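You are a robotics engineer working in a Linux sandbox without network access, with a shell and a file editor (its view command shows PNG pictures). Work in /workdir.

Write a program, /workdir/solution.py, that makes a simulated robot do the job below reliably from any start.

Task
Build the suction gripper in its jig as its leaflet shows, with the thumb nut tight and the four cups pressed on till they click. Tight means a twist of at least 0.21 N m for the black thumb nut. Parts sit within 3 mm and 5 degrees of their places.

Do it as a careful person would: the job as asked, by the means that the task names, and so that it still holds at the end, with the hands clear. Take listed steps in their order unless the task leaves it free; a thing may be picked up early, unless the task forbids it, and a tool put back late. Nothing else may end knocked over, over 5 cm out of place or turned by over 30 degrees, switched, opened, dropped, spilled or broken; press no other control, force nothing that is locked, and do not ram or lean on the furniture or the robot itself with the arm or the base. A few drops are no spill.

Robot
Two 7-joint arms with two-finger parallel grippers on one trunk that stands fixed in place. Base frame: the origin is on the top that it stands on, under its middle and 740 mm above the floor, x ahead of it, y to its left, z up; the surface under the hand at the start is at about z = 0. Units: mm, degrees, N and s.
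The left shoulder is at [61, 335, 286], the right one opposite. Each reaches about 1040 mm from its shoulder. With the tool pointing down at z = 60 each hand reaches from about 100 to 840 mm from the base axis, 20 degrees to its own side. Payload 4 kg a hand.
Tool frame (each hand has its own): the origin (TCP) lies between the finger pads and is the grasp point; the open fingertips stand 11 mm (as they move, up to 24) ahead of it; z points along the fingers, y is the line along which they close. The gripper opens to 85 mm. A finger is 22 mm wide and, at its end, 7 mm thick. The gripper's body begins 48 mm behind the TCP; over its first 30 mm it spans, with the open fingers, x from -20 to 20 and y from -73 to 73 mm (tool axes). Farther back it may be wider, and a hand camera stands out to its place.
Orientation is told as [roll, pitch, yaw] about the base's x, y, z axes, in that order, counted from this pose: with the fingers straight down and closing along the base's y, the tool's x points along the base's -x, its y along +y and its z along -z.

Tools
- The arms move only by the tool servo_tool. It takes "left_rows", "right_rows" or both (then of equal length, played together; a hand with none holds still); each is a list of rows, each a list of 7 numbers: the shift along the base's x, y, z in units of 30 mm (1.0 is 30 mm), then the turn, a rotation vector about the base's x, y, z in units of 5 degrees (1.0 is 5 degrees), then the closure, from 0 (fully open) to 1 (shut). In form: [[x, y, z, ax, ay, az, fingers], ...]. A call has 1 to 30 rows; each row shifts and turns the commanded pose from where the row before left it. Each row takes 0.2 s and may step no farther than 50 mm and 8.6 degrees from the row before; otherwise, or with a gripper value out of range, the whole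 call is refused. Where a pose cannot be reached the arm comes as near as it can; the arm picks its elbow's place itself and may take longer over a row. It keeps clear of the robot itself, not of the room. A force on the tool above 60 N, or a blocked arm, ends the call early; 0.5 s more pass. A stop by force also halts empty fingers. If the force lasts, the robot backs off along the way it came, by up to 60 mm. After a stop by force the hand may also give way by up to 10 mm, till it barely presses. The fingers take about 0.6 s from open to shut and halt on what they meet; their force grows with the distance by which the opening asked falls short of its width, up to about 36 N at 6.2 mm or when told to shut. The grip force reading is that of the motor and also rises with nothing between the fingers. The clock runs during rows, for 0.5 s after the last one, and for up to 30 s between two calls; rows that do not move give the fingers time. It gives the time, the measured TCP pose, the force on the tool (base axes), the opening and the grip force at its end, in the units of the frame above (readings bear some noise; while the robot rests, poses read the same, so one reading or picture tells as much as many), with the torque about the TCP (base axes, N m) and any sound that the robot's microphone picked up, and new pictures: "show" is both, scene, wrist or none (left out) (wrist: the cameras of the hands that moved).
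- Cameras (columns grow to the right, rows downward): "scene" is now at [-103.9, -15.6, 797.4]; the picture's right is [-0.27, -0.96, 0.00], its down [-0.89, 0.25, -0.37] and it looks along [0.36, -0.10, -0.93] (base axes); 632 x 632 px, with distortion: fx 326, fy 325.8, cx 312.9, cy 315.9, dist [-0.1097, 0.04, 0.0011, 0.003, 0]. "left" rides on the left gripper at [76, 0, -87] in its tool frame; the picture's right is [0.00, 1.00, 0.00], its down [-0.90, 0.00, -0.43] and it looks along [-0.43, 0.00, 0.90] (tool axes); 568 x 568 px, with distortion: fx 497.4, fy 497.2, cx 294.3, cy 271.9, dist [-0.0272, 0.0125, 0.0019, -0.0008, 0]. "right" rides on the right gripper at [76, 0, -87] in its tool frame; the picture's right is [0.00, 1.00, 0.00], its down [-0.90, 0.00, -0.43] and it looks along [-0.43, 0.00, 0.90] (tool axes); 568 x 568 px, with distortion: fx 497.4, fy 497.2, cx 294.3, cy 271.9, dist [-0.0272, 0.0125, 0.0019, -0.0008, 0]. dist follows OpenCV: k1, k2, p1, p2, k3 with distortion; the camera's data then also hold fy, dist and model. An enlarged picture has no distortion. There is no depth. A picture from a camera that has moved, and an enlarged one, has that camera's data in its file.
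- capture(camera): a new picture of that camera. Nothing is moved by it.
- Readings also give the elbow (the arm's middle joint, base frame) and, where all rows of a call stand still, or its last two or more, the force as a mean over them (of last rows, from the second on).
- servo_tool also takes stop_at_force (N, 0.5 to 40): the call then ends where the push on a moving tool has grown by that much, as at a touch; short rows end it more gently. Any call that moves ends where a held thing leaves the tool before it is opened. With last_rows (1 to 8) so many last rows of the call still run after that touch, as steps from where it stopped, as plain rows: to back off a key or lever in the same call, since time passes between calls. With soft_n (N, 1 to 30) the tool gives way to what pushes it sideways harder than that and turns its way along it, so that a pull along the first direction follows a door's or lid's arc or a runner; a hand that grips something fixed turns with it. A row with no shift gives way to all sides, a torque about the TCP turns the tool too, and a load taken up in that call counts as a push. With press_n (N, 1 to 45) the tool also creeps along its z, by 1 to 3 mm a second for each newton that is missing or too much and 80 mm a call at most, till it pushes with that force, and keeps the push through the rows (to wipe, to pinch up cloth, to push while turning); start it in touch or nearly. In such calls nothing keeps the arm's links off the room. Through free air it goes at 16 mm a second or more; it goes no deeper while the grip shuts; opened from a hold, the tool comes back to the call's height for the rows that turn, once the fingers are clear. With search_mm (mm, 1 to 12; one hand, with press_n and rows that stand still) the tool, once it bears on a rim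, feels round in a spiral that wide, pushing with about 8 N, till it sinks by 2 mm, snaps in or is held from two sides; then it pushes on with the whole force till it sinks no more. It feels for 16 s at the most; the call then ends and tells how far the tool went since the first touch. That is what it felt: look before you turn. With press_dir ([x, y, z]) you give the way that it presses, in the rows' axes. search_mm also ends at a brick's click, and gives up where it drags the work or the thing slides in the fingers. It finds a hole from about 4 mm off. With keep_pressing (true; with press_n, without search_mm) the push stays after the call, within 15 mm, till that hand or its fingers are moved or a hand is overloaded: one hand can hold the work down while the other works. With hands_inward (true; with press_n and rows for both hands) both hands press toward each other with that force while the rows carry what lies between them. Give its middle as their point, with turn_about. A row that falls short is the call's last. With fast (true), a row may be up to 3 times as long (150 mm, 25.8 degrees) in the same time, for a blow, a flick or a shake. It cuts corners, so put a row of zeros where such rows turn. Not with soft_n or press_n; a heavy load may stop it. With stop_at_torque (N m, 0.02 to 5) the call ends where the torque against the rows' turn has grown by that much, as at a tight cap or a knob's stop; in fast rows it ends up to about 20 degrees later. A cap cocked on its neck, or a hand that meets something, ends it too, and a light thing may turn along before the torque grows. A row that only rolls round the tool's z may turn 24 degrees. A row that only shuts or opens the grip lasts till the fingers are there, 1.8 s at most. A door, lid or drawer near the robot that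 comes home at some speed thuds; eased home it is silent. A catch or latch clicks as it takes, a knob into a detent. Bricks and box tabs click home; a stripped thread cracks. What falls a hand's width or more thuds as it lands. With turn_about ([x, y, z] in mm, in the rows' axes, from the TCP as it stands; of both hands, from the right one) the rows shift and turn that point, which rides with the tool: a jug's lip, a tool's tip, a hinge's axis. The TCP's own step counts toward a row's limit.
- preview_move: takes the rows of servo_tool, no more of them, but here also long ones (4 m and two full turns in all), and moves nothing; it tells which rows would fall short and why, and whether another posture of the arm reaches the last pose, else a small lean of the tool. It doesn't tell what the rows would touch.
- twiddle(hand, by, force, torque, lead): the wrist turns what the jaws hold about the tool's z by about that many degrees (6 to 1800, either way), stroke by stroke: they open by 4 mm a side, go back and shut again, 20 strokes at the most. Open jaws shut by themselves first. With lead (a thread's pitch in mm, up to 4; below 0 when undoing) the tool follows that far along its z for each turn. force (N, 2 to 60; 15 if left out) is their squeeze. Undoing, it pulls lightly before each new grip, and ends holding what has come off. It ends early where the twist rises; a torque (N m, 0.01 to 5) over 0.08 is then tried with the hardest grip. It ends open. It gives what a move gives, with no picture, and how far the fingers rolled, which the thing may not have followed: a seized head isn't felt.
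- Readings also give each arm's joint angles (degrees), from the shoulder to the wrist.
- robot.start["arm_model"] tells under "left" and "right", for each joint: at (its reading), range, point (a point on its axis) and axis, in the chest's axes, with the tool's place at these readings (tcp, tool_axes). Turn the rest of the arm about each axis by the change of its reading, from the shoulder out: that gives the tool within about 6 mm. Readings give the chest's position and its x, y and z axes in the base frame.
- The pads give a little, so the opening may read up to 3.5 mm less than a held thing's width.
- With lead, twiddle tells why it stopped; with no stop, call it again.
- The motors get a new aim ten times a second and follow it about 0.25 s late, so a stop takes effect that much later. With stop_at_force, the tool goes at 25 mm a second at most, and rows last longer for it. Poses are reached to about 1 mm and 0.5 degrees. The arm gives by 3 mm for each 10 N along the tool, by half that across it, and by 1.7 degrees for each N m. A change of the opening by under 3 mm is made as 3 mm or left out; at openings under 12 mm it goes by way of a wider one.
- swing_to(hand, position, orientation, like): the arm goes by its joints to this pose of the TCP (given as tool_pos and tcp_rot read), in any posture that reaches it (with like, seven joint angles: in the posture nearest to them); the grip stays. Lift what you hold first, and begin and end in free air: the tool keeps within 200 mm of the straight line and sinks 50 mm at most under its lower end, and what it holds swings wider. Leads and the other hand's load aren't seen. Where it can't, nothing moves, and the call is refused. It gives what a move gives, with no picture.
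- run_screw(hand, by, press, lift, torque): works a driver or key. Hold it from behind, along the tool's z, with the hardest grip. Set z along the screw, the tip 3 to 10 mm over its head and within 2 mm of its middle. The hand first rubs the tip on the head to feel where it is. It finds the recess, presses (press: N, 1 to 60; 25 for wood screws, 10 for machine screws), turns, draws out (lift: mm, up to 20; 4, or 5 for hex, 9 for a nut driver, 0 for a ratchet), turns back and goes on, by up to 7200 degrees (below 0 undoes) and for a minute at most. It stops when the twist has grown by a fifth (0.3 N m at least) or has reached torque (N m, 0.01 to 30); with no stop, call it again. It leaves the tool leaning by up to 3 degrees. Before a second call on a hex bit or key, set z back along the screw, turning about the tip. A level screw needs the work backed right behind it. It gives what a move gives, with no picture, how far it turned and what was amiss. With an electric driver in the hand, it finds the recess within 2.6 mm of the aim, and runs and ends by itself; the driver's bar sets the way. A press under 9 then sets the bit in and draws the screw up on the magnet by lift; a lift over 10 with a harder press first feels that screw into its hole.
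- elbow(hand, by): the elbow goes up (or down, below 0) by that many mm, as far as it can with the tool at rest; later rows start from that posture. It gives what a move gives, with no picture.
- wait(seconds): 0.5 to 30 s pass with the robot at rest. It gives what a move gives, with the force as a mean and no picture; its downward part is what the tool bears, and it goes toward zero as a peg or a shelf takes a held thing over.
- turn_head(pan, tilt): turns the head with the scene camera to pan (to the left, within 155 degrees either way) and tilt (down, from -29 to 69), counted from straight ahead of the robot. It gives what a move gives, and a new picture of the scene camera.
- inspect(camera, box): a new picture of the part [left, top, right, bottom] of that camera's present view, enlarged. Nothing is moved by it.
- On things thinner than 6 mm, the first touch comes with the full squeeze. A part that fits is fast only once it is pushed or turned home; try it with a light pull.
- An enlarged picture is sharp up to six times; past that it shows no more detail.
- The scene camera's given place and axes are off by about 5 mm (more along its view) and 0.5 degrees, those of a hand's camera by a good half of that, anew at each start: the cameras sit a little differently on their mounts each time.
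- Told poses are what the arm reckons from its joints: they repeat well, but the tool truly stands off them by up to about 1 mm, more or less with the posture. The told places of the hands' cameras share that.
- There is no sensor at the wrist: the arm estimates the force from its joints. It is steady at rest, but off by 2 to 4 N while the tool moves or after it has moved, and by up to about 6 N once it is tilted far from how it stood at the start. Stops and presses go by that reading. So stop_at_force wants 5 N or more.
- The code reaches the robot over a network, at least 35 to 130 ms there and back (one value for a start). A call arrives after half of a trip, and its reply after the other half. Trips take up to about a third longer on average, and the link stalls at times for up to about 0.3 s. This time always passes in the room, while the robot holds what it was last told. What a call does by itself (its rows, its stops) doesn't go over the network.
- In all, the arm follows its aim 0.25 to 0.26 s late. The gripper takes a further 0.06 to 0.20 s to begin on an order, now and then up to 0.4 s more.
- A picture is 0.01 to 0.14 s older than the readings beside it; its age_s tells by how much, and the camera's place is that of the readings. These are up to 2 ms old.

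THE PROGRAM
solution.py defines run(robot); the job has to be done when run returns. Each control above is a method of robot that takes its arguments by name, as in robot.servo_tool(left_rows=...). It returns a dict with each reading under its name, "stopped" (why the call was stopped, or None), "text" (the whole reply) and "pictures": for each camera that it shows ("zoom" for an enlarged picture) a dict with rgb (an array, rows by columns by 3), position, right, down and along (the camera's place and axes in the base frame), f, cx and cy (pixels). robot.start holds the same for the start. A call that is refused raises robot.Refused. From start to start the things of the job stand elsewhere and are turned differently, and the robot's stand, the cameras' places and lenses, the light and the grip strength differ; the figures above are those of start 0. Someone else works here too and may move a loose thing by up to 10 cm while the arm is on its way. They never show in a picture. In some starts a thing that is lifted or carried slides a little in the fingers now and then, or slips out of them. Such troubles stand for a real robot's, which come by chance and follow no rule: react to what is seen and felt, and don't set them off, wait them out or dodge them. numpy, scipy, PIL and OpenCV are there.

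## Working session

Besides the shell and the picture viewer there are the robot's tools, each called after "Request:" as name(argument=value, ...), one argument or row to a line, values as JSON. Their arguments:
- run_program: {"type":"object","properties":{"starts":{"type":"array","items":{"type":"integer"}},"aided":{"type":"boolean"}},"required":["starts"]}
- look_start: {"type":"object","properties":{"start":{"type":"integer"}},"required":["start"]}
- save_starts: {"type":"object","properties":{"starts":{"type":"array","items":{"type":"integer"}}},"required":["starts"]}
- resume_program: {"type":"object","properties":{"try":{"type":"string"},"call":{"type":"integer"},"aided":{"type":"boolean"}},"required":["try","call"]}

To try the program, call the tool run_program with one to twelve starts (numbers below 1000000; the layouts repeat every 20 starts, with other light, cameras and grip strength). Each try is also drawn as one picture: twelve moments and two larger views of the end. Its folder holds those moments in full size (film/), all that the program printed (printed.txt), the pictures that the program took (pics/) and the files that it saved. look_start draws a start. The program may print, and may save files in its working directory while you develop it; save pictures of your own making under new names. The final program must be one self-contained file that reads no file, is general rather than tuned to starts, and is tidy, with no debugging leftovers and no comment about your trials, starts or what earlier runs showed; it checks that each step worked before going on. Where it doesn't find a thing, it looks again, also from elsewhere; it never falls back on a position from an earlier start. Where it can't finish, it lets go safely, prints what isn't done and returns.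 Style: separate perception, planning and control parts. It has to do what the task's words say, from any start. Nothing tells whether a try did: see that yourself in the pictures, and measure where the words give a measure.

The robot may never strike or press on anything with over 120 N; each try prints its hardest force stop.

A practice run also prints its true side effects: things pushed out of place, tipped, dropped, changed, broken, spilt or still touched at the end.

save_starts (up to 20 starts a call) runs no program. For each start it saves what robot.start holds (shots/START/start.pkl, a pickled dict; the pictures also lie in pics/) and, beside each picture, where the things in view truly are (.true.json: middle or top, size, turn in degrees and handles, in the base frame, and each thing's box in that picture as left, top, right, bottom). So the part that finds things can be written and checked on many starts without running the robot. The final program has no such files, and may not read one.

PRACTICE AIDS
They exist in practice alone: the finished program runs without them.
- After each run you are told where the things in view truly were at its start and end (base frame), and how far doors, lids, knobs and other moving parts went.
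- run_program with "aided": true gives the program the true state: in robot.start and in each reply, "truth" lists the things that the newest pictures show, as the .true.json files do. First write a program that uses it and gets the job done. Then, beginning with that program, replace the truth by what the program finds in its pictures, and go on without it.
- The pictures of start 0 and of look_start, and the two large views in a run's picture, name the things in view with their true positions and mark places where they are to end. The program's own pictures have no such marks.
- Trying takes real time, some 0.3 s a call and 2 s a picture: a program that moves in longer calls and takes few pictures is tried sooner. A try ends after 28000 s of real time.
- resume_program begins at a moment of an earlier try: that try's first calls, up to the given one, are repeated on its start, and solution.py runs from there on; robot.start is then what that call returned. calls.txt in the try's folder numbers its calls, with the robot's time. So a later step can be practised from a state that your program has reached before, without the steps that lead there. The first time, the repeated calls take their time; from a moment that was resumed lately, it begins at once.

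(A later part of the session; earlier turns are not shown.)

Request:
run_program(
  starts=[0],
  aided=true,
)

```text
start 0: the program ran to its end; ended at 126 s after 123 calls; force stops 0; side effects: none; picture: runs/004_start0/film.png
truly, at the start (base frame, mm): gripper hub middle [468.0, -164.0, 31.0], turned -107.0 degrees; brass cup holder middle [256.0, 26.0, 23.0], turned -175.0 degrees; brass cup holder middle [354.0, -268.0, 23.0], turned -106.0 degrees; brass cup holder middle [489.0, -51.0, 23.0], turned -120.0 degrees; brass cup holder middle [288.0, -235.0, 23.0], turned 142.0 degrees; long blue arm middle [395.0, 146.0, 7.0], turned -51.0 degrees; short black arm middle [452.0, 29.0, 7.0], turned 169.0 degrees; clamp disc middle [248.0, 118.0, 5.0], turned -147.0 degrees; black thumb nut middle [236.0, -346.0, 7.0], turned 35.0 degrees; red suction cup middle [209.0, -77.0, 15.0], turned -112.0 degrees; red suction cup middle [436.0, -251.0, 15.0], turned 61.0 degrees; red suction cup middle [372.0, -410.0, 15.0], turned 11.0 degrees; red suction cup middle [184.0, -181.0, 15.0], turned 141.0 degrees; gripper leaflet middle [634.0, -100.0, 133.0], turned -90.0 degrees; black top cover middle [405.0, -470.0, 9.0], turned -180.0 degrees; green light insert middle [305.0, -490.0, 16.0], turned -180.0 degrees
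truly, at the end (base frame, mm): gripper hub middle [468.0, -164.0, 31.0], turned -107.0 degrees; brass cup holder middle [256.0, 26.0, 23.0], turned -175.0 degrees; brass cup holder middle [354.0, -268.0, 23.0], turned -106.0 degrees; brass cup holder middle [489.0, -51.0, 23.0], turned -120.0 degrees; brass cup holder middle [288.0, -235.0, 23.0], turned 142.0 degrees; long blue arm middle [395.0, 146.0, 7.0], turned -51.0 degrees; short black arm middle [452.0, 29.0, 7.0], turned 169.0 degrees; clamp disc middle [248.0, 118.0, 5.0], turned -147.0 degrees; black thumb nut middle [236.0, -346.0, 7.0], turned 35.0 degrees; red suction cup middle [209.0, -77.0, 15.0], turned -112.0 degrees; red suction cup middle [436.0, -251.0, 15.0], turned 61.0 degrees; red suction cup middle [372.0, -410.0, 15.0], turned 11.0 degrees; red suction cup middle [184.0, -181.0, 15.0], turned 141.0 degrees; gripper leaflet middle [634.0, -100.0, 133.0], turned -90.0 degrees; green light insert middle [305.0, -490.0, 16.0], turned -180.0 degrees; black top cover middle [405.0, -470.0, 9.0], turned -180.0 degrees
: [-25.8, 7.1, -28.7, 101.4, 3.5, 72.5, 176.2]
left_elbow: [101.0, 357.0, 703.9]
right_to
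short right [ 236. -346.    7.] 170 17 [ 367.1182637  -369.11968755   80.44419222] [ 300.5 -281.   219.7] time_s: 61.4
left_tool_pos: [399.7, 329.6, 300.0]
left_tcp_rot: [0.0, 0.0, 0.0]
left_contact_force: [-0.8, 0.3, 0.1]
left_torque: [0.0, -0.09, -0.21]
left_grip_width: 85.1
left_grip_force: 0.0
left_joint angles: [-25.7, 7.1, -28.7, 101.3, 3.5, 72.5, 176.1]
left_elbow: [101.0, 357.0, 703.9]
right_too
short right [ 236. -346.    7.] 90 60 [ 236.         -373.30340504  116.8564503 ] [ 270.9 -322.   183.8] time_s: 64.2
left_tool_pos: [399.6, 329.6, 299.9]
left_tcp_rot: [-0.1, 0.0, 0.0]
left_contact_force: [-0.2, 0.5, 0.0]
left_torque: [-0.05, 0.0, -0.21]
left_grip_width: 85.1
left_grip_force: 0.0
left_joint angles: [-25.7, 7.1, -28.7, 101.4, 3.5, 72.5, 176.1]
left_elbow: [101.0, 357.0, 703.9]
right_to
short left [ 330. -100.    8.] -150 64.5 [368.45152793 -77.8        173.84      ] [342.1 -59.9 172.9] time_s: 82.2
left_tool_pos: [342.1, -59.9, 172.9]
left_tcp_rot: [-0.2, 0.2, -109.3]
left_contact_force: [0.9, 1.0, -0.1]
left_torque: [-0.09, 0.36, -0.16]
left_grip_width: 85.1
left_grip_force: 0.0
left_joint angles: [21.3, 84.3, -117.2, 89.5, 83.5, 117.3, 175.4]
left_elbow: [455.0, 192.1, 333.1]
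le
short left [248. 118.   5.] -100 15 [271.55069266 251.5626151   73.75289901] [282.2 196.5 131. ] time_s: 94.0
left_tool_pos: [282.2, 196.5, 131.0]
left_tcp_rot: [0.9, -44.7, -95.6]
left_contact_force: [-1.4, -1.7, -2.7]
left_torque: [-0.48, 0.05, 0.02]
left_grip_width: 85.1
left_grip_force: 0.1
left_joint angles: [-36.5, 120.2, -150.3, 141.0, 66.0, 105.4, 175.1]
left_elbow: [342.9, 561.1, 77.0]
short left [395. 146.   7.] -140 20 [493.90762692 228.99335327  87.31159971] [361.1 184.6 169.9] time_s: 102.4
left_tool_pos: [361.1, 184.6, 169.9]
left_tcp_rot: [-8.0, -23.9, -95.9]
left_contact_force: [0.0, 0.2, -1.8]
left_torque: [-0.34, 0.03, -0.2]
left_grip_width: 85.1
left_grip_force: 0.0
left_joint angles: [-21.0, 102.3, -141.8, 116.3, 67.2, 117.3, 175.7]
left_elbow: [438.9, 492.8, 200.1
short left [452.  29.   7.] -100 25 [473.11975114 148.77606068  98.25908065] [453.4 141.3 121.3] time_s: 117.8
left_tool_pos: [453.4, 141.3, 121.3]
left_tcp_rot: [-6.5, -36.2, -74.0]
left_contact_force: [-0.1, -1.3, -2.0]
left_torque: [-0.21, 0.03, 0.09]
left_grip_width: 85.1
left_grip_force: 0.1
left_joint angles: [-31.3, 108.9, -128.2, 117.4, 87.9, 95.4, 175.6]
left_elbow: [394.0, 551.0, 153.
```

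```bash
cd /workdir; head -c 1500 runs/004_start0/printed.txt; echo; ls runs/004_start0; cat > dev/pk.py <<'EOF'
import sys,pickle
from PIL import Image, ImageDraw
out,cols,size,rot=sys.argv[1:5]; cols=int(cols); size=int(size)
fs=sys.argv[5:]
M=Image.new('RGB',(size*cols,size*((len(fs)+cols-1)//cols)))
for k,f in enumerate(fs):
    d=pickle.load(open(f,'rb'))
    i=Image.fromarray(d['pic']['rgb']).rotate(int(rot)).resize((size,size),Image.LANCZOS)
    ImageDraw.Draw(i).text((3,3),f.split('/')[-1],fill=(255,255,0))
    M.paste(i,((k%cols)*size,(k//cols)*size))
M.save(out)
EOF
D=runs/004_start0; python3 dev/pk.py /tmp/a.png 4 400 180 $D/{hub0,hub1,cup0,holder0,nut0,disc0,blue0,black0,jigR8,ringR8,frameR8,jigR4}.pkl
```

```text
{'stopped': None, 'text': 'every row is in reach', 'every row is in reach': '', 'truth': [{'name': 'gripper hub', 'centre': [468.0, -164.0, 31.0], 'size': [56.0, 42.0, 61.0], 'yaw': -107.0, 'tilt': 0, 'foot_top_z': [0.0, 61.0]}, {'name': 'brass cup holder', 'centre': [256.0, 26.0, 23.0], 'size': [20.0, 20.0, 46.0], 'yaw': -175.0, 'tilt': 0, 'foot_top_z': [0.0, 46.0]}, {'name': 'brass cup holder', 'centre': [354.0, -268.0, 23.0], 'size': [20.0, 20.0, 46.0], 'yaw': -106.0, 'tilt': 0, 'foot_top_z': [0.0, 46.0]}, {'name': 'brass cup holder', 'centre': [489.0, -51.0, 23.0], 'size': [20.0, 20.0, 46.0], 'yaw': -120.0, 'tilt': 0, 'foot_top_z': [0.0, 46.0]}, {'name': 'brass cup holder', 'centre': [288.0, -235.0, 23.0], 'size': [20.0, 20.0, 46.0], 'yaw': 142.0, 'tilt': 0, 'foot_top_z': [0.0, 46.0]}, {'name': 'long blue arm', 'centre': [395.0, 146.0, 7.0], 'size': [158.0, 22.0, 14.0], 'yaw': -51.0, 'tilt': 0, 'foot_top_z': [0.0, 14.0]}, {'name': 'short black arm', 'centre': [452.0, 29.0, 7.0], 'size': [126.0, 22.0, 14.0], 'yaw': 169.0, 'tilt': 0, 'foot_top_z':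 [0.0, 14.0]}, {'name': 'clamp disc', 'centre': [248.0, 118.0, 5.0], 'size': [34.0, 34.0, 9.0], 'yaw': -147.0, 'tilt': 0, 'foot_top_z': [0.0, 9.0]}, {'name': 'black thumb nut', 'centre': [236.0, -346.0, 7.0], 'size': [28.0, 28.0, 14.0], 'yaw': 35.0, 'tilt': 0, 'foot_top_z': [0.0, 14.0]}, {'name': 'red suction cup', 'centre': [209.0, -77.0, 15.0], 'size': [32.0, 32.0, 30.0], 'yaw': -112.0, 'tilt': 0, 'foot_top_z': [0.0, 30.0]}, {'na
black0.pkl
black1.pkl
blue0.pkl
blue1.pkl
blue2.pkl
calls.txt
cup0.pkl
cup1.pkl
disc0.pkl
disc1.pkl
film
film.png
frameR0.pkl
frameR8.pkl
holder0.pkl
holder1.pkl
hub0.pkl
hub1.pkl
hub2.pkl
jigL0.pkl
jigL1.pkl
jigL2.pkl
jigL3.pkl
jigL4.pkl
jigL5.pkl
jigR0.pkl
jigR1.pkl
jigR2.pkl
jigR3.pkl
jigR4.pkl
jigR5.pkl
jigR6.pkl
jigR7.pkl
jigR8.pkl
nut0.pkl
nut1.pkl
pics
printed.txt
ringR0.pkl
ringR8.pkl
solution.py
```

View /tmp/a.png

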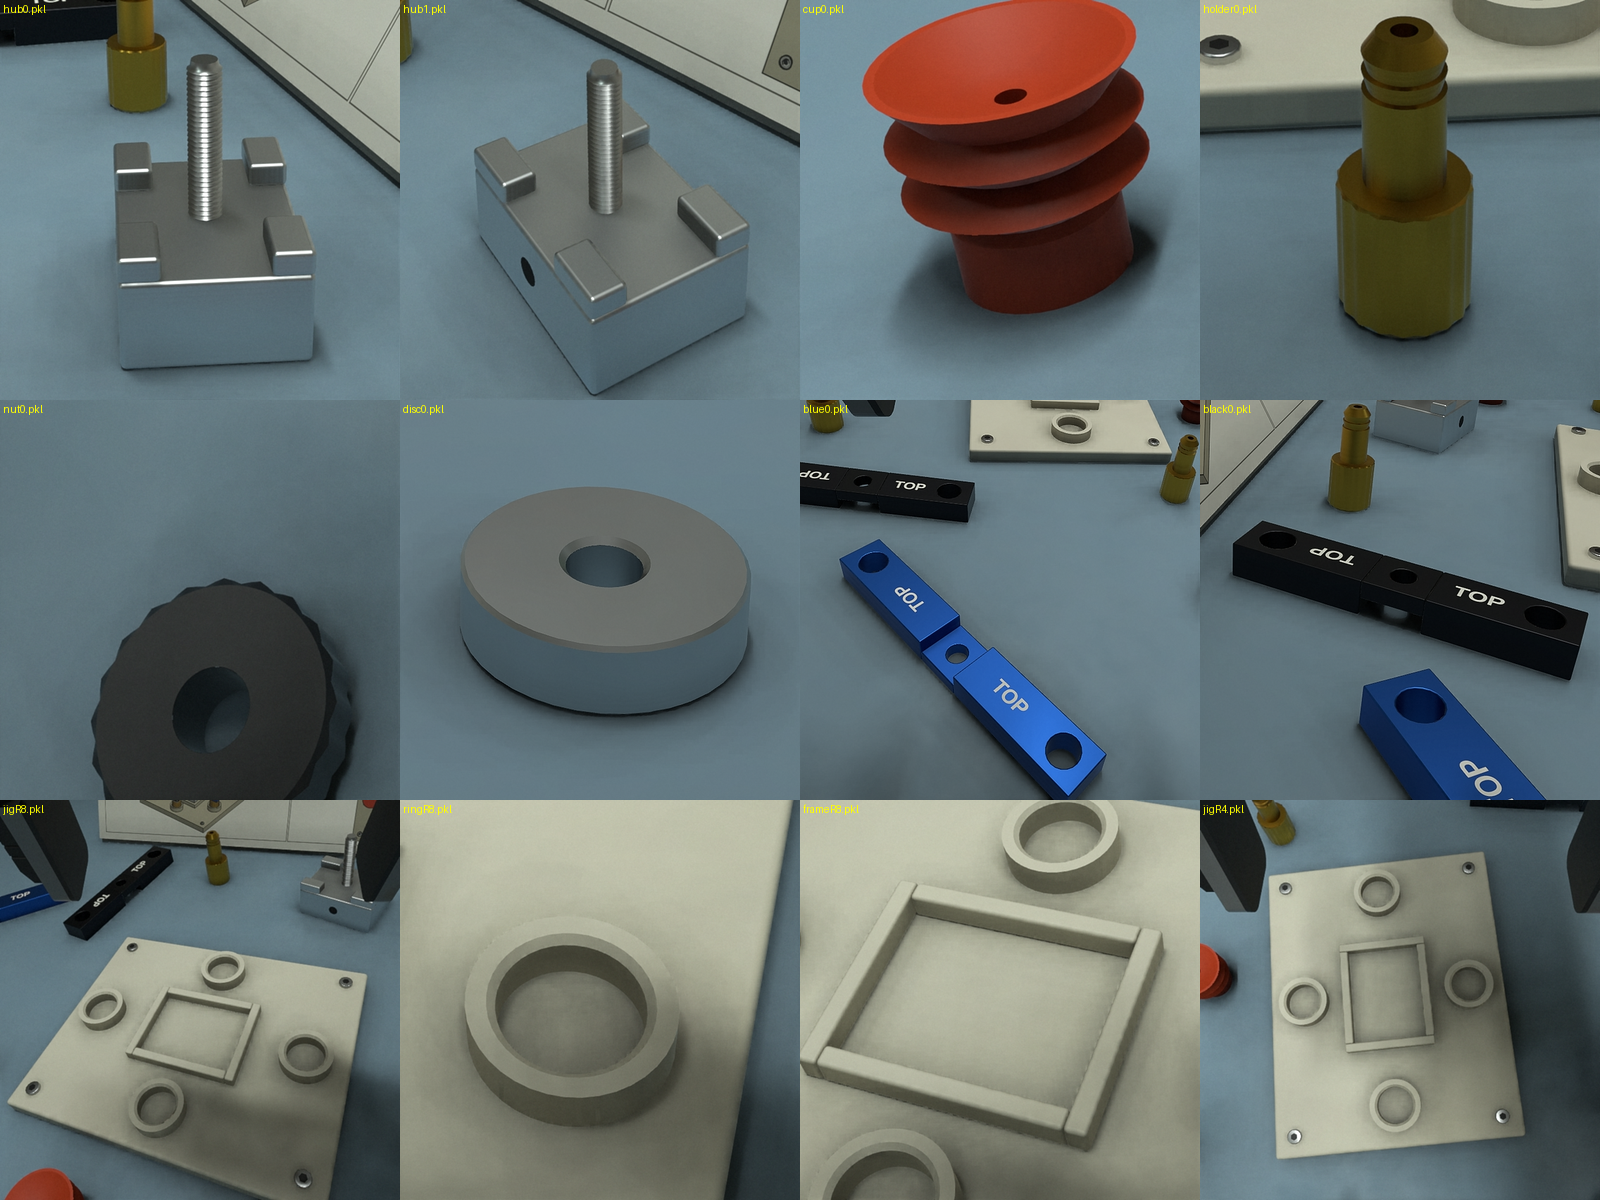

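```bash
cd /workdir; cat > dev/vis.py <<'EOF'
import numpy as np, cv2, math, pickle
from scipy.spatial.transform import Rotation as Rot
from scipy.ndimage import gaussian_filter1d
def T_of(R=None,p=None):
    T=np.eye(4)
    if R is not None: T[:3,:3]=R
    if p is not None: T[:3,3]=p
    return T
def rz(a): return Rot.from_euler('z',a,degrees=True).as_matrix()
def flat(x,y,yaw=0,z=0): return T_of(rz(yaw),[x,y,z])
def app(T,p): return np.asarray(p)@T[:3,:3].T+T[:3,3]
def twist(v): return T_of(Rot.from_rotvec(v[3:6],degrees=True).as_matrix(),v[:3])
inv=np.linalg.inv
class View:
    def __init__(s,pic):
        s.rgb=pic['rgb']; s.T=T_of(Rot.from_matrix(np.column_stack([pic['right'],pic['down'],pic['along']])).as_matrix(),pic['position'])
        s.f=pic['f']; s.fy=pic.get('fy',s.f); s.c=np.array([pic['cx'],pic['cy']]); s.k=np.array(pic.get('dist',np.zeros(5)),float)
        s.img=cv2.GaussianBlur(np.sqrt(s.rgb.astype(np.float32)+8)*20,(0,0),0.6)
    def pix(s,q):
        x=q[...,0]/q[...,2]; y=q[...,1]/q[...,2]; k=s.k; r2=x*x+y*y
        g=1+k[0]*r2+k[1]*r2*r2
        return np.stack([s.f*(x*g+2*k[2]*x*y+k[3]*(r2+2*x*x))+s.c[0], s.fy*(y*g+k[2]*(r2+2*y*y)+2*k[3]*x*y)+s.c[1]],-1)
class Shape:
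    def __init__(s,boxes=(),lathes=(),bores=(),lines=(),rings=(),walls=(),step=1.5):
        s.boxes=[(np.array(a,float),np.array(b,float)) for a,b in boxes]; s.lathes=[(x,y,np.array(p,float)) for x,y,p in lathes]; s.bores=bores; s.walls=walls; s.step=step
        P=[];D=[]
        for a,b in lines:
            a=np.array(a,float);b=np.array(b,float);L=np.linalg.norm(b-a);n=max(1,int(L/step+.37))
            P.append(a+np.outer((np.arange(n)+.5)/n,b-a)); D.append(np.tile((b-a)/L,(n,1)))
        for x,y,z,r in rings:
            n=max(12,int(2*np.pi*r/step+.37)); t=(np.arange(n)+.5)*2*np.pi/n
            P.append(np.column_stack([x+r*np.cos(t),y+r*np.sin(t),np.full(n,z)])); D.append(np.column_stack([-np.sin(t),np.cos(t),0*t]))
        s.P=np.vstack(P); s.D=np.vstack(D)
    def solid(s,p,m=0.1):
        o=np.zeros(p.shape[:-1],bool)
        for a,b in s.boxes: o|=np.all((p>a+m)&(p<b-m),-1)
        for x,y,pr in s.lathes:
            r=np.hypot(p[...,0]-x,p[...,1]-y); o|=(p[...,2]>pr[0,1]+m)&(p[...,2]<pr[-1,1]-m)&(r<np.interp(p[...,2],pr[:,1],pr[:,0])-m)
        for x,y,r,z in s.bores: o&=~((np.hypot(p[...,0]-x,p[...,1]-y)<r+m)&(p[...,2]>z-m))
        return o
    def outline(s,eye):
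        P=[s.P];D=[s.D]
        for x,y,(r0,z0),(r1,z1) in s.walls:
            ex,ey=eye[0]-x,eye[1]-y; c=(r0+(r1-r0)/(z1-z0)*(eye[2]-z0))/np.hypot(ex,ey)
            if abs(c)>=.98: continue
            for t in np.arctan2(ey,ex)+np.array([-1,1])*np.arccos(c):
                a=np.array([x+r0*np.cos(t),y+r0*np.sin(t),z0]); b=np.array([x+r1*np.cos(t),y+r1*np.sin(t),z1]);L=np.linalg.norm(b-a);n=max(1,int(L/s.step+.37))
                P.append(a+np.outer((np.arange(n)+.5)/n,b-a)); D.append(np.tile((b-a)/L,(n,1)))
        return np.vstack(P),np.vstack(D)
STEPS=np.concatenate([np.arange(.4,6,.4),np.arange(6,70,1.5)])
def visible(sh,P,eye):
    d=eye-P; d/=np.linalg.norm(d,axis=1,keepdims=True)
    return ~sh.solid(P[:,None]+d[:,None]*STEPS[None,:,None]).any(1)
def match(v,u,n,W):
    t=np.stack([-n[:,1],n[:,0]],1); o=np.arange(-W-3,W+3.01,.5)
    prof=0
    for a in (-2,-1,0,1,2):
        q=(u[:,None]+o[None,:,None]*n[:,None]+a*t[:,None]).astype(np.float32)
        prof=prof+cv2.remap(v.img,q[...,0],q[...,1],cv2.INTER_LINEAR,borderMode=cv2.BORDER_REPLICATE)/5
    g=np.linalg.norm(gaussian_filter1d(prof,1.5,axis=1,order=1),axis=2)*2
    pk=np.zeros_like(g); pk[:,1:-1]=np.where((g[:,1:-1]>=g[:,2:])&(g[:,1:-1]>g[:,:-2]),g[:,1:-1],0)
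    sc=np.sqrt(np.maximum(pk-2.,0))*np.exp(-.5*(o/(W*.6))**2)*(abs(o)<=W)
    i=sc.argmax(1).clip(1,len(o)-2); k=np.arange(len(u))
    a,b,c=g[k,i-1],g[k,i],g[k,i+1]
    off=o[i]+.25*(a-c)/np.minimum(a-2*b+c,-1e-6)
    return off,np.where(sc[k,i]>0,b,0)
def rect(x0,y0,x1,y1,z): 
    c=[(x0,y0,z),(x1,y0,z),(x1,y1,z),(x0,y1,z)]; return [(c[i],c[(i+1)%4]) for i in range(4)]
def posts(x0,y0,x1,y1,z0,z1): return [((x,y,z0),(x,y,z1)) for x in (x0,x1) for y in (y0,y1)]
def gfit(build,par,views,free,Ws=(20,12,8,5,3,3,2.5),prior=None,camfix=None,verbose=True):
    """par: dict incl. x,y,z,yaw; camfix(par,view)->T of camera"""
    par=dict(par); par0=dict(par); prior=prior or {}
    def geo(par,v):
        Tc=camfix(par,v); To=flat(par['x'],par['y'],par['yaw'],par['z'])
        return inv(Tc)@To
    for W in Ws:
      for rep in range(2):
        sh=build(par); M=[]
        for v in views:
            T=geo(par,v); eye=inv(T)[:3,3]; P,D=sh.outline(eye)
            u=v.pix(app(T,P)); t=v.pix(app(T,P+.01*D))-u; L=np.linalg.norm(t,axis=1); t/=L[:,None]; n=np.stack([t[:,1],-t[:,0]],1)
            ok=visible(sh,P,eye)&np.all((u>4)&(u<v.rgb.shape[0]-5),1)
            off,st=match(v,u[ok],n[ok],W); idx=np.where(ok)[0][st>0]
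            M.append((idx,n[idx],u[idx]+n[idx]*off[st>0,None],np.minimum(st[st>0]/12,1),eye)); v.dbg=(u[ok],M[-1][2])
        def res(par):
            sh=build(par); out=[]
            for v,(idx,n,q,w,eye) in zip(views,M):
                T=geo(par,v); P,_=sh.outline(eye)
                out.append(((v.pix(app(T,P[idx]))-q)*n).sum(1))
            return np.concatenate(out)
        r=res(par); w0=np.concatenate([m[3] for m in M])
        J=np.column_stack([(res({**par,k:par[k]+1e-4})-r)/1e-4 for k in free])
        pw=np.array([1/prior.get(k,5.)**2 for k in free])*30; d0=np.array([par[k]-par0[k] for k in free]); d=np.zeros(len(free))
        for it in range(6):
            e=r+J@d; w=w0/(1+(e/(W*.25))**2)
            d=np.linalg.solve((J.T*w)@J+np.diag(pw),-(J.T*w)@r-pw*d0)
        for k,x in zip(free,d): par[k]+=x
    if verbose: print({k:round(float(par[k]),2) for k in free},'medres',np.round(np.median(abs(e)),2))
    return par
def show(views,out,cols=3,size=520,rot=True):
    ims=[]
    for v in views:
        im=cv2.resize(v.rgb,None,fx=2,fy=2,interpolation=cv2.INTER_CUBIC)
        for u in v.dbg[0]: cv2.circle(im,(int((u[0]*2+.5)*8),int((u[1]*2+.5)*8)),18,(0,255,0),-1,cv2.LINE_AA,3)
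        im=cv2.resize(im,(size,size),interpolation=cv2.INTER_AREA); ims.append(im[::-1,::-1] if rot else im)
    while len(ims)%cols: ims.append(0*ims[0])
    cv2.imwrite(out,np.vstack([np.hstack(ims[i:i+cols]) for i in range(0,len(ims),cols)])[...,::-1])
def load(f):
    d=pickle.load(open(f,'rb')); v=View(d['pic']); v.hand=d['hand']; v.name=f.split('/')[-1][:-4]; v.tool=T_of(d['tool'][1],d['tool'][0]); return v
EOF
cat > dev/g_jig.py <<'EOF'
from vis import *
import glob
D='/workdir/runs/004_start0/'
def jig(p):
    a,b,t=p['a'],p['b'],p['t']; fh=t+p['fh']; rh=t+p['rh']; ia,ib,oa,ob=p['ia'],p['ib'],p['oa'],p['ob']
    C=[(p['ra'],0),(-p['ra'],0),(0,p['rb']),(0,-p['rb'])]; S=[(i*p['sa'],j*p['sb']) for i in(-1,1) for j in (-1,1)]
    return Shape(boxes=[((-a,-b,0),(a,b,t)),((-oa,-ob,0),(oa,-ib,fh)),((-oa,ib,0),(oa,ob,fh)),((-oa,-ob,0),(-ia,ob,fh)),((ia,-ob,0),(oa,ob,fh))],
      lathes=[(x,y,[(p['ro'],t-1),(p['ro'],rh)]) for x,y in C],bores=[(x,y,p['ri'],t) for x,y in C],
      lines=rect(-a,-b,a,b,t)+rect(-a,-b,a,b,0)+rect(-oa,-ob,oa,ob,fh)+rect(-ia,-ib,ia,ib,fh)+rect(-oa,-ob,oa,ob,t)+rect(-ia,-ib,ia,ib,t),
      rings=[r for x,y in C for r in [(x,y,rh,p['ro']),(x,y,t,p['ro']),(x,y,rh,p['rc']),(x,y,t,p['ri'])]]+[(x,y,t+p['sh'],p['sr']) for x,y in S],step=2)
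def camfix(p,v):
    h=v.hand[0]; T=v.T@twist([p[h+str(i)] for i in range(6)])
    if v.name+'0' in p: T=T_of(None,[p[v.name+str(i)] for i in range(3)])@T
    return T
if __name__=='__main__':
    V=[load(f) for f in sorted(glob.glob(D+'jig*.pkl')+glob.glob(D+'ring*.pkl')+glob.glob(D+'frame*.pkl'))]
    par=dict(x=330,y=-100,z=0,yaw=-90,a=92,b=73,t=8,fh=6,rh=7,ia=28.6,ib=21.6,oa=33.6,ob=26.6,ra=68,rb=52,sa=80,sb=61,ro=14.5,ri=10.5,rc=11.5,sh=1,sr=4.5)
    cam=[h+str(i) for h in 'lr' for i in range(6)]
    for k in cam: par[k]=0.
    big=[v for v in V if v.name.startswith('jig')]
    par=gfit(jig,par,big,['x','y','yaw','a','b','t','ra','rb']+cam,Ws=(20,14,10,7),camfix=camfix,prior={k:(3 if int(k[1])<3 else .4) for k in cam})
    pv=[v.name+str(i) for v in V for i in range(3)]
    for k in pv: par[k]=0.
    pr={k:(3 if int(k[1])<3 else .4) for k in cam}; pr.update({k:.4 for k in pv})
    dims='a b t fh rh ia ib oa ob ra rb sa sb ro ri rc sh sr'.split()
    par=gfit(jig,par,V,['x','y','z','yaw']+dims+cam+pv,Ws=(8,5,4,3,2.5),camfix=camfix,prior=pr)
    pickle.dump(par,open('/workdir/dev/jigpar.pkl','wb'))
    show([v for v in V if v.name in('jigR0','jigR8','ringR8','frameR8','jigL2','ringR0')],'/tmp/a.png')
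EOF
cd dev; time python3 g_jig.py
```

```text
{'x': 320.06, 'y': -100.43, 'yaw': -89.84, 'a': 90.82, 'b': 72.55, 't': 9.6, 'ra': 66.98, 'rb': 50.78, 'l0': -0.55, 'l1': -0.81, 'l2': -0.81, 'l3': 0.05, 'l4': 0.07, 'l5': -0.14, 'r0': -0.98, 'r1': -5.69, 'r2': -7.57, 'r3': -0.52, 'r4': 0.59, 'r5': -0.31} medres 0.93
{'x': 320.16, 'y': -100.42, 'z': 8.06, 'yaw': -89.86, 'a': 90.52, 'b': 72.36, 't': 1.52, 'fh': 7.06, 'rh': 7.91, 'ia': 28.97, 'ib': 21.92, 'oa': 33.41, 'ob': 26.37, 'ra': 66.67, 'rb': 50.53, 'sa': 78.97, 'sb': 60.77, 'ro': 14.49, 'ri': 10.82, 'rc': 10.39, 'sh': 2.42, 'sr': 3.9, 'l0': -0.57, 'l1': -0.05, 'l2': 0.1, 'l3': 0.15, 'l4': 0.07, 'l5': -0.1, 'r0': -0.54, 'r1': -4.43, 'r2': -6.67, 'r3': -0.31, 'r4': 0.49, 'r5': -0.32, 'frameR00': -0.45, 'frameR01': -0.12, 'frameR02': -0.17, 'frameR80': 0.13, 'frameR81': -0.24, 'frameR82': -0.14, 'jigL00': 0.13, 'jigL01': -0.61, 'jigL02': 0.11, 'jigL10': 0.32, 'jigL11': -0.39, 'jigL12': 0.06, 'jigL20': 0.37, 'jigL21': 0.01, 'jigL22': -0.02, 'jigL30': 0.25, 'jigL31': 0.36, 'jigL32': -0.26, 'jigL40': -0.2, 'jigL41': 0.22, 'jigL42': 0.14, 'jigL50': 0.23, 'jigL51': -0.1, 'jigL52': 0.18, 'jigR00': -0.28, 'jigR01': -0.02, 'jigR02': 0.05, 'jigR10': 0.07, 'jigR11': 0.33, 'jigR12': 0.06, 'jigR20': -0.05, 'jigR21': 0.02, 'jigR22': -0.06, 'jigR30': -0.3, 'jigR31': 0.01, 'jigR32': -0.06, 'jigR40': -0.11, 'jigR41': 0.52, 'jigR42': 0.1, 'jigR50': 0.29, 'jigR51': 0.32, 'jigR52': 0.11, 'jigR60': -0.14, 'jigR61': 0.0, 'jigR62': -0.07, 'jigR70': -0.11, 'jigR71': 0.04, 'jigR72': 0.04, 'jigR80': 0.14, 'jigR81': -0.08, 'jigR82': -0.02, 'ringR00': -0.27, 'ringR01': -0.22, 'ringR02': -0.08, 'ringR80': -0.01, 'ringR81': -0.05, 'ringR82': -0.02} medres 0.32
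real	0m13.469s
user	0m15.745s
sys	0m0.253s
```

View /tmp/a.png

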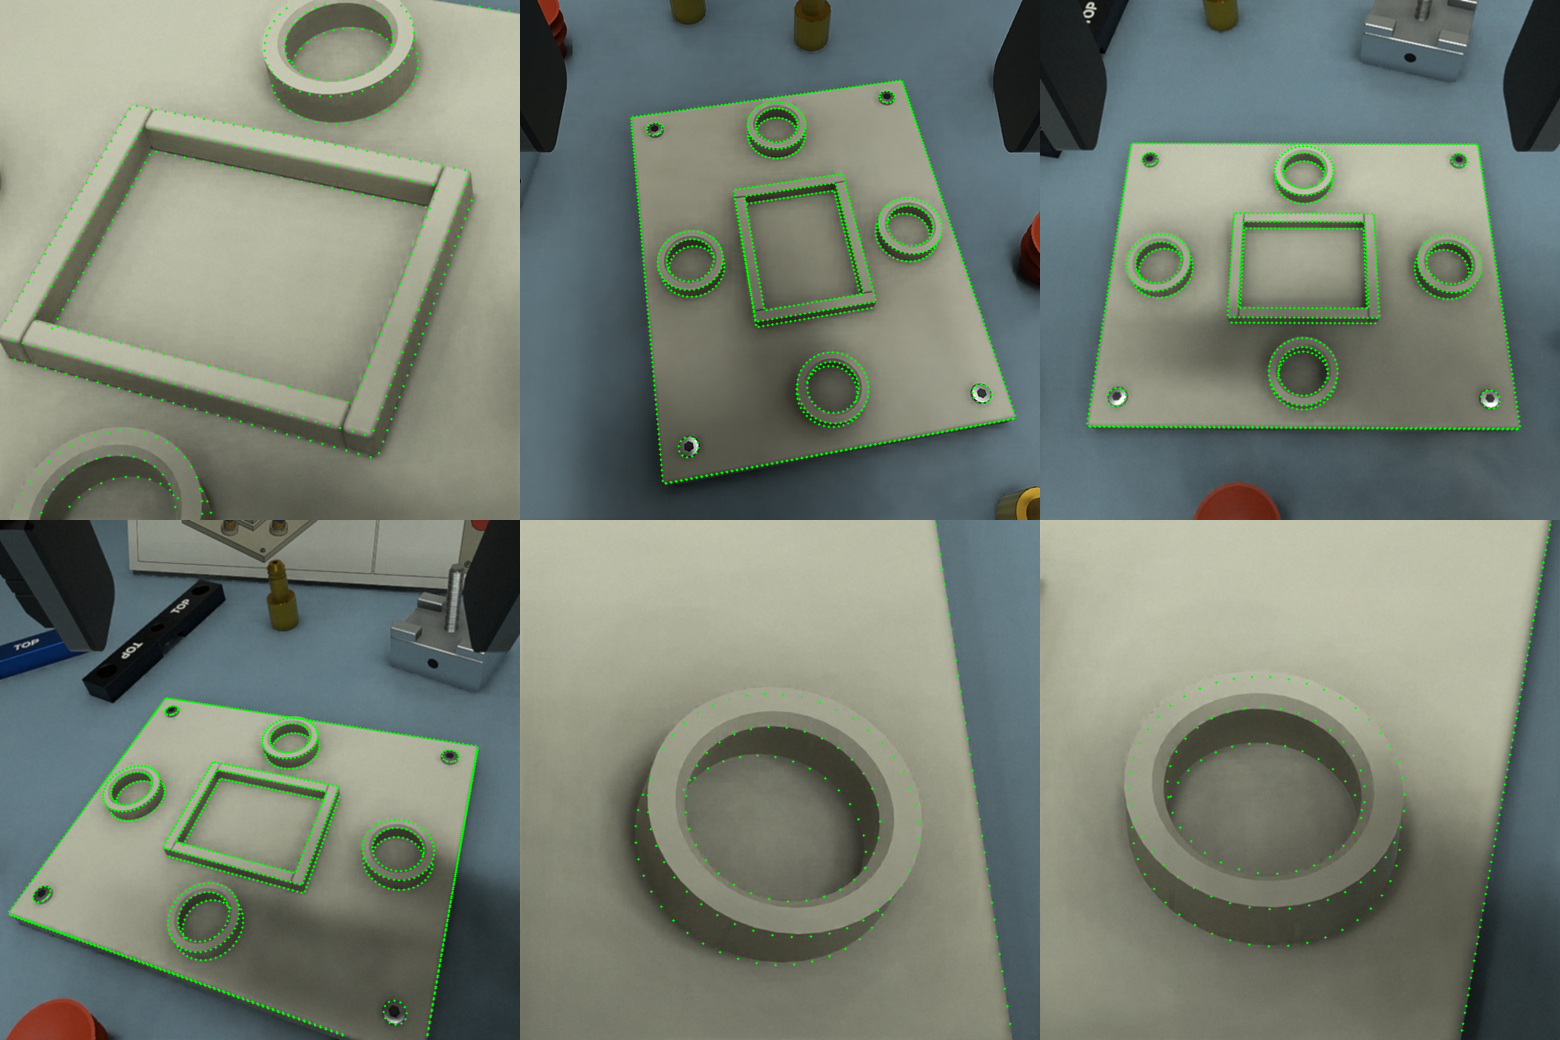

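```bash
cd /workdir/dev; cat > g_jig.py <<'EOF'
from vis import *
import glob
D='/workdir/runs/004_start0/'
def jig(p):
    a,b,t=p['a'],p['b'],p['t']; fh=t+p['fh']; rh=t+p['rh']; ia,ib,oa,ob=p['ia'],p['ib'],p['oa'],p['ob']
    C=[(p['ra'],0),(-p['ra'],0),(0,p['rb']),(0,-p['rb'])]; S=[(i*p['sa'],j*p['sb']) for i in(-1,1) for j in (-1,1)]
    return Shape(boxes=[((-a,-b,0),(a,b,t)),((-oa,-ob,0),(oa,-ib,fh)),((-oa,ib,0),(oa,ob,fh)),((-oa,-ob,0),(-ia,ob,fh)),((ia,-ob,0),(oa,ob,fh))],
      lathes=[(x,y,[(p['ro'],t-1),(p['ro'],rh)]) for x,y in C],bores=[(x,y,p['ri'],t) for x,y in C]+[(x,y,p['rc'],rh-p['ch']) for x,y in C],
      lines=rect(-a,-b,a,b,t-p['e'])+rect(-oa,-ob,oa,ob,fh-p['e2'])+rect(-ia,-ib,ia,ib,fh-p['e2'])+rect(-oa,-ob,oa,ob,t)+rect(-ia,-ib,ia,ib,t),
      rings=[r for x,y in C for r in [(x,y,rh,p['ro']),(x,y,t,p['ro']),(x,y,rh,p['rc']),(x,y,rh-p['ch'],p['ri']),(x,y,t,p['ri'])]]+[(x,y,t+p['sh'],p['sr']) for x,y in S],step=2)
def camfix(p,v):
    h=v.hand[0]; T=v.T@twist([p[h+str(i)] for i in range(6)])
    if v.name+'0' in p: T=T_of(None,[p[v.name+str(i)] for i in range(3)])@T
    return T
if __name__=='__main__':
    V=[load(f) for f in sorted(glob.glob(D+'jig*.pkl')+glob.glob(D+'ring*.pkl')+glob.glob(D+'frame*.pkl'))]
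    par=dict(x=320,y=-100.4,z=0,yaw=-90,a=90,b=72,t=10,fh=7,rh=8,ia=28.6,ib=21.6,oa=33.2,ob=26.2,ra=66,rb=50,sa=78,sb=60,ro=14.5,ri=10.5,rc=11.7,ch=1.2,sh=1,sr=4.,e=.5,e2=0)
    cam=[h+str(i) for h in 'lr' for i in range(6)]
    for k in cam: par[k]=0.
    par.update(r1=-4.4,r2=-5)
    big=[v for v in V if v.name.startswith('jig')]
    par=gfit(jig,par,big,['x','y','yaw','a','b','t']+cam,Ws=(12,8,6),camfix=camfix,prior={k:(3 if int(k[1])<3 else .4) for k in cam})
    pv=[v.name+str(i) for v in V for i in range(3)]
    for k in pv: par[k]=0.
    pr={k:(3 if int(k[1])<3 else .4) for k in cam}; pr.update({k:.3 for k in pv})
    dims='a b t fh rh ia ib oa ob sa sb ro ri rc ch sh sr e'.split()
    par=gfit(jig,par,V,['x','y','yaw']+dims+cam+pv,Ws=(6,5,4,3,2.5,2),camfix=camfix,prior=pr)
    pickle.dump(par,open('/workdir/dev/jigpar.pkl','wb'))
    show([v for v in V if v.name in('jigR8','ringR8','frameR8')],'/tmp/a.png')
EOF
time python3 g_jig.py
```

```text
{'x': 320.25, 'y': -100.51, 'yaw': -89.7, 'a': 89.98, 'b': 71.87, 't': 10.01, 'l0': -0.72, 'l1': 1.44, 'l2': 2.53, 'l3': 0.45, 'l4': 0.12, 'l5': -0.24, 'r0': -0.97, 'r1': -4.42, 'r2': -4.43, 'r3': -0.31, 'r4': 0.59, 'r5': -0.46} medres 0.66
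{'x': 320.32, 'y': -100.46, 'yaw': -89.69, 'a': 89.78, 'b': 71.81, 't': 10.61, 'fh': 6.27, 'rh': 8.04, 'ia': 28.65, 'ib': 21.62, 'oa': 33.14, 'ob': 26.17, 'sa': 78.06, 'sb': 60.13, 'ro': 14.5, 'ri': 10.38, 'rc': 11.51, 'ch': 1.5, 'sh': 1.86, 'sr': 3.77, 'e': 1.6, 'l0': -0.85, 'l1': 0.94, 'l2': 2.48, 'l3': 0.32, 'l4': 0.14, 'l5': -0.23, 'r0': -0.98, 'r1': -3.9, 'r2': -4.41, 'r3': -0.23, 'r4': 0.58, 'r5': -0.46, 'frameR00': -0.25, 'frameR01': -0.13, 'frameR02': -0.07, 'frameR80': -0.04, 'frameR81': -0.12, 'frameR82': -0.11, 'jigL00': 0.08, 'jigL01': -0.55, 'jigL02': 0.05, 'jigL10': 0.23, 'jigL11': -0.3, 'jigL12': 0.12, 'jigL20': 0.35, 'jigL21': 0.04, 'jigL22': -0.01, 'jigL30': 0.29, 'jigL31': 0.41, 'jigL32': -0.2, 'jigL40': -0.18, 'jigL41': 0.25, 'jigL42': 0.01, 'jigL50': 0.17, 'jigL51': -0.25, 'jigL52': 0.33, 'jigR00': -0.17, 'jigR01': -0.05, 'jigR02': -0.04, 'jigR10': 0.13, 'jigR11': 0.29, 'jigR12': 0.09, 'jigR20': -0.0, 'jigR21': 0.05, 'jigR22': -0.02, 'jigR30': -0.2, 'jigR31': -0.01, 'jigR32': 0.01, 'jigR40': -0.1, 'jigR41': 0.44, 'jigR42': 0.08, 'jigR50': 0.27, 'jigR51': 0.24, 'jigR52': -0.01, 'jigR60': -0.1, 'jigR61': -0.06, 'jigR62': -0.02, 'jigR70': -0.07, 'jigR71': 0.01, 'jigR72': 0.02, 'jigR80': -0.08, 'jigR81': 0.02, 'jigR82': -0.04, 'ringR00': -0.28, 'ringR01': -0.16, 'ringR02': -0.1, 'ringR80': -0.07, 'ringR81': -0.11, 'ringR82': -0.08} medres 0.22
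real	0m12.489s
user	0m15.028s
sys	0m0.144s
```

View /tmp/a.png

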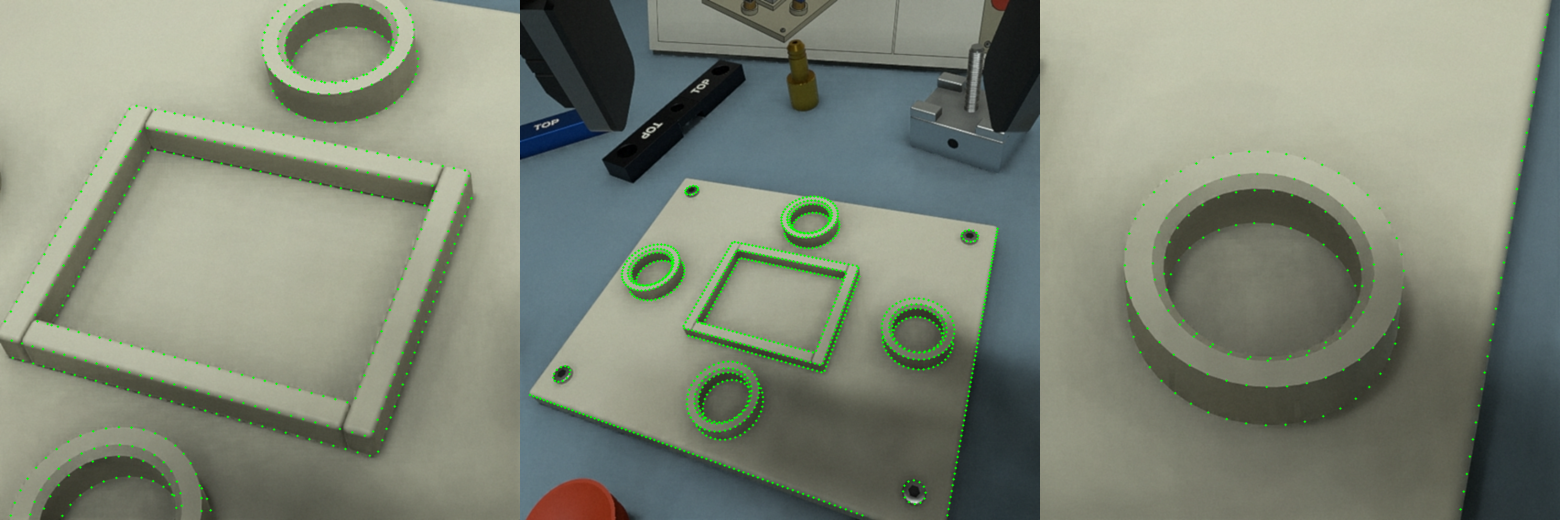

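```bash
cd /workdir/dev; cat > g_side.py <<'EOF'
# side view rectified onto the vertical plane through the axis, with a mm grid
from vis import *
from g_jig import camfix,D
jp=pickle.load(open('jigpar.pkl','rb'))
out=[]
for f,(x,y),H in [('cup0',(184,-181),32),('holder0',(288,-235),48),('hub0',(468,-164),63)]:
    v=load(D+f+'.pkl'); Tc=camfix(jp,v)
    e=Tc[:3,3]-[x,y,0]; s=np.array([-e[1],e[0],0]); s/=np.linalg.norm(s)
    k=640/(H+14); W=int(520/k/2)
    r=(np.arange(520)-260)/k; z=H+6-np.arange(640)/k
    P=np.array([x,y,0])+r[None,:,None]*s+z[:,None,None]*np.array([0,0,1])
    u=v.pix(app(inv(Tc),P)).astype(np.float32)
    im=cv2.remap(np.clip(255*(v.rgb/255.)**.7,0,255).astype(np.uint8),u[...,0],u[...,1],cv2.INTER_CUBIC)
    for zz in range(0,H+1,2):
        yy=int((H+6-zz)*k); cv2.line(im,(0,yy),(519 if zz%10==0 else 40,yy),(255,255,0),1); cv2.putText(im,str(zz),(42,yy+4),0,.35,(255,255,255))
    for rr in range(-W//5*5,W+1,5):
        xx=int(260+rr*k); cv2.line(im,(xx,620),(xx,640),(255,255,0),1); cv2.putText(im,str(rr),(xx-6,615),0,.35,(255,255,255))
    out.append(im)
cv2.imwrite('/tmp/a.png',np.hstack(out)[...,::-1])
EOF
python3 g_side.py
```

```text
(no output)
```

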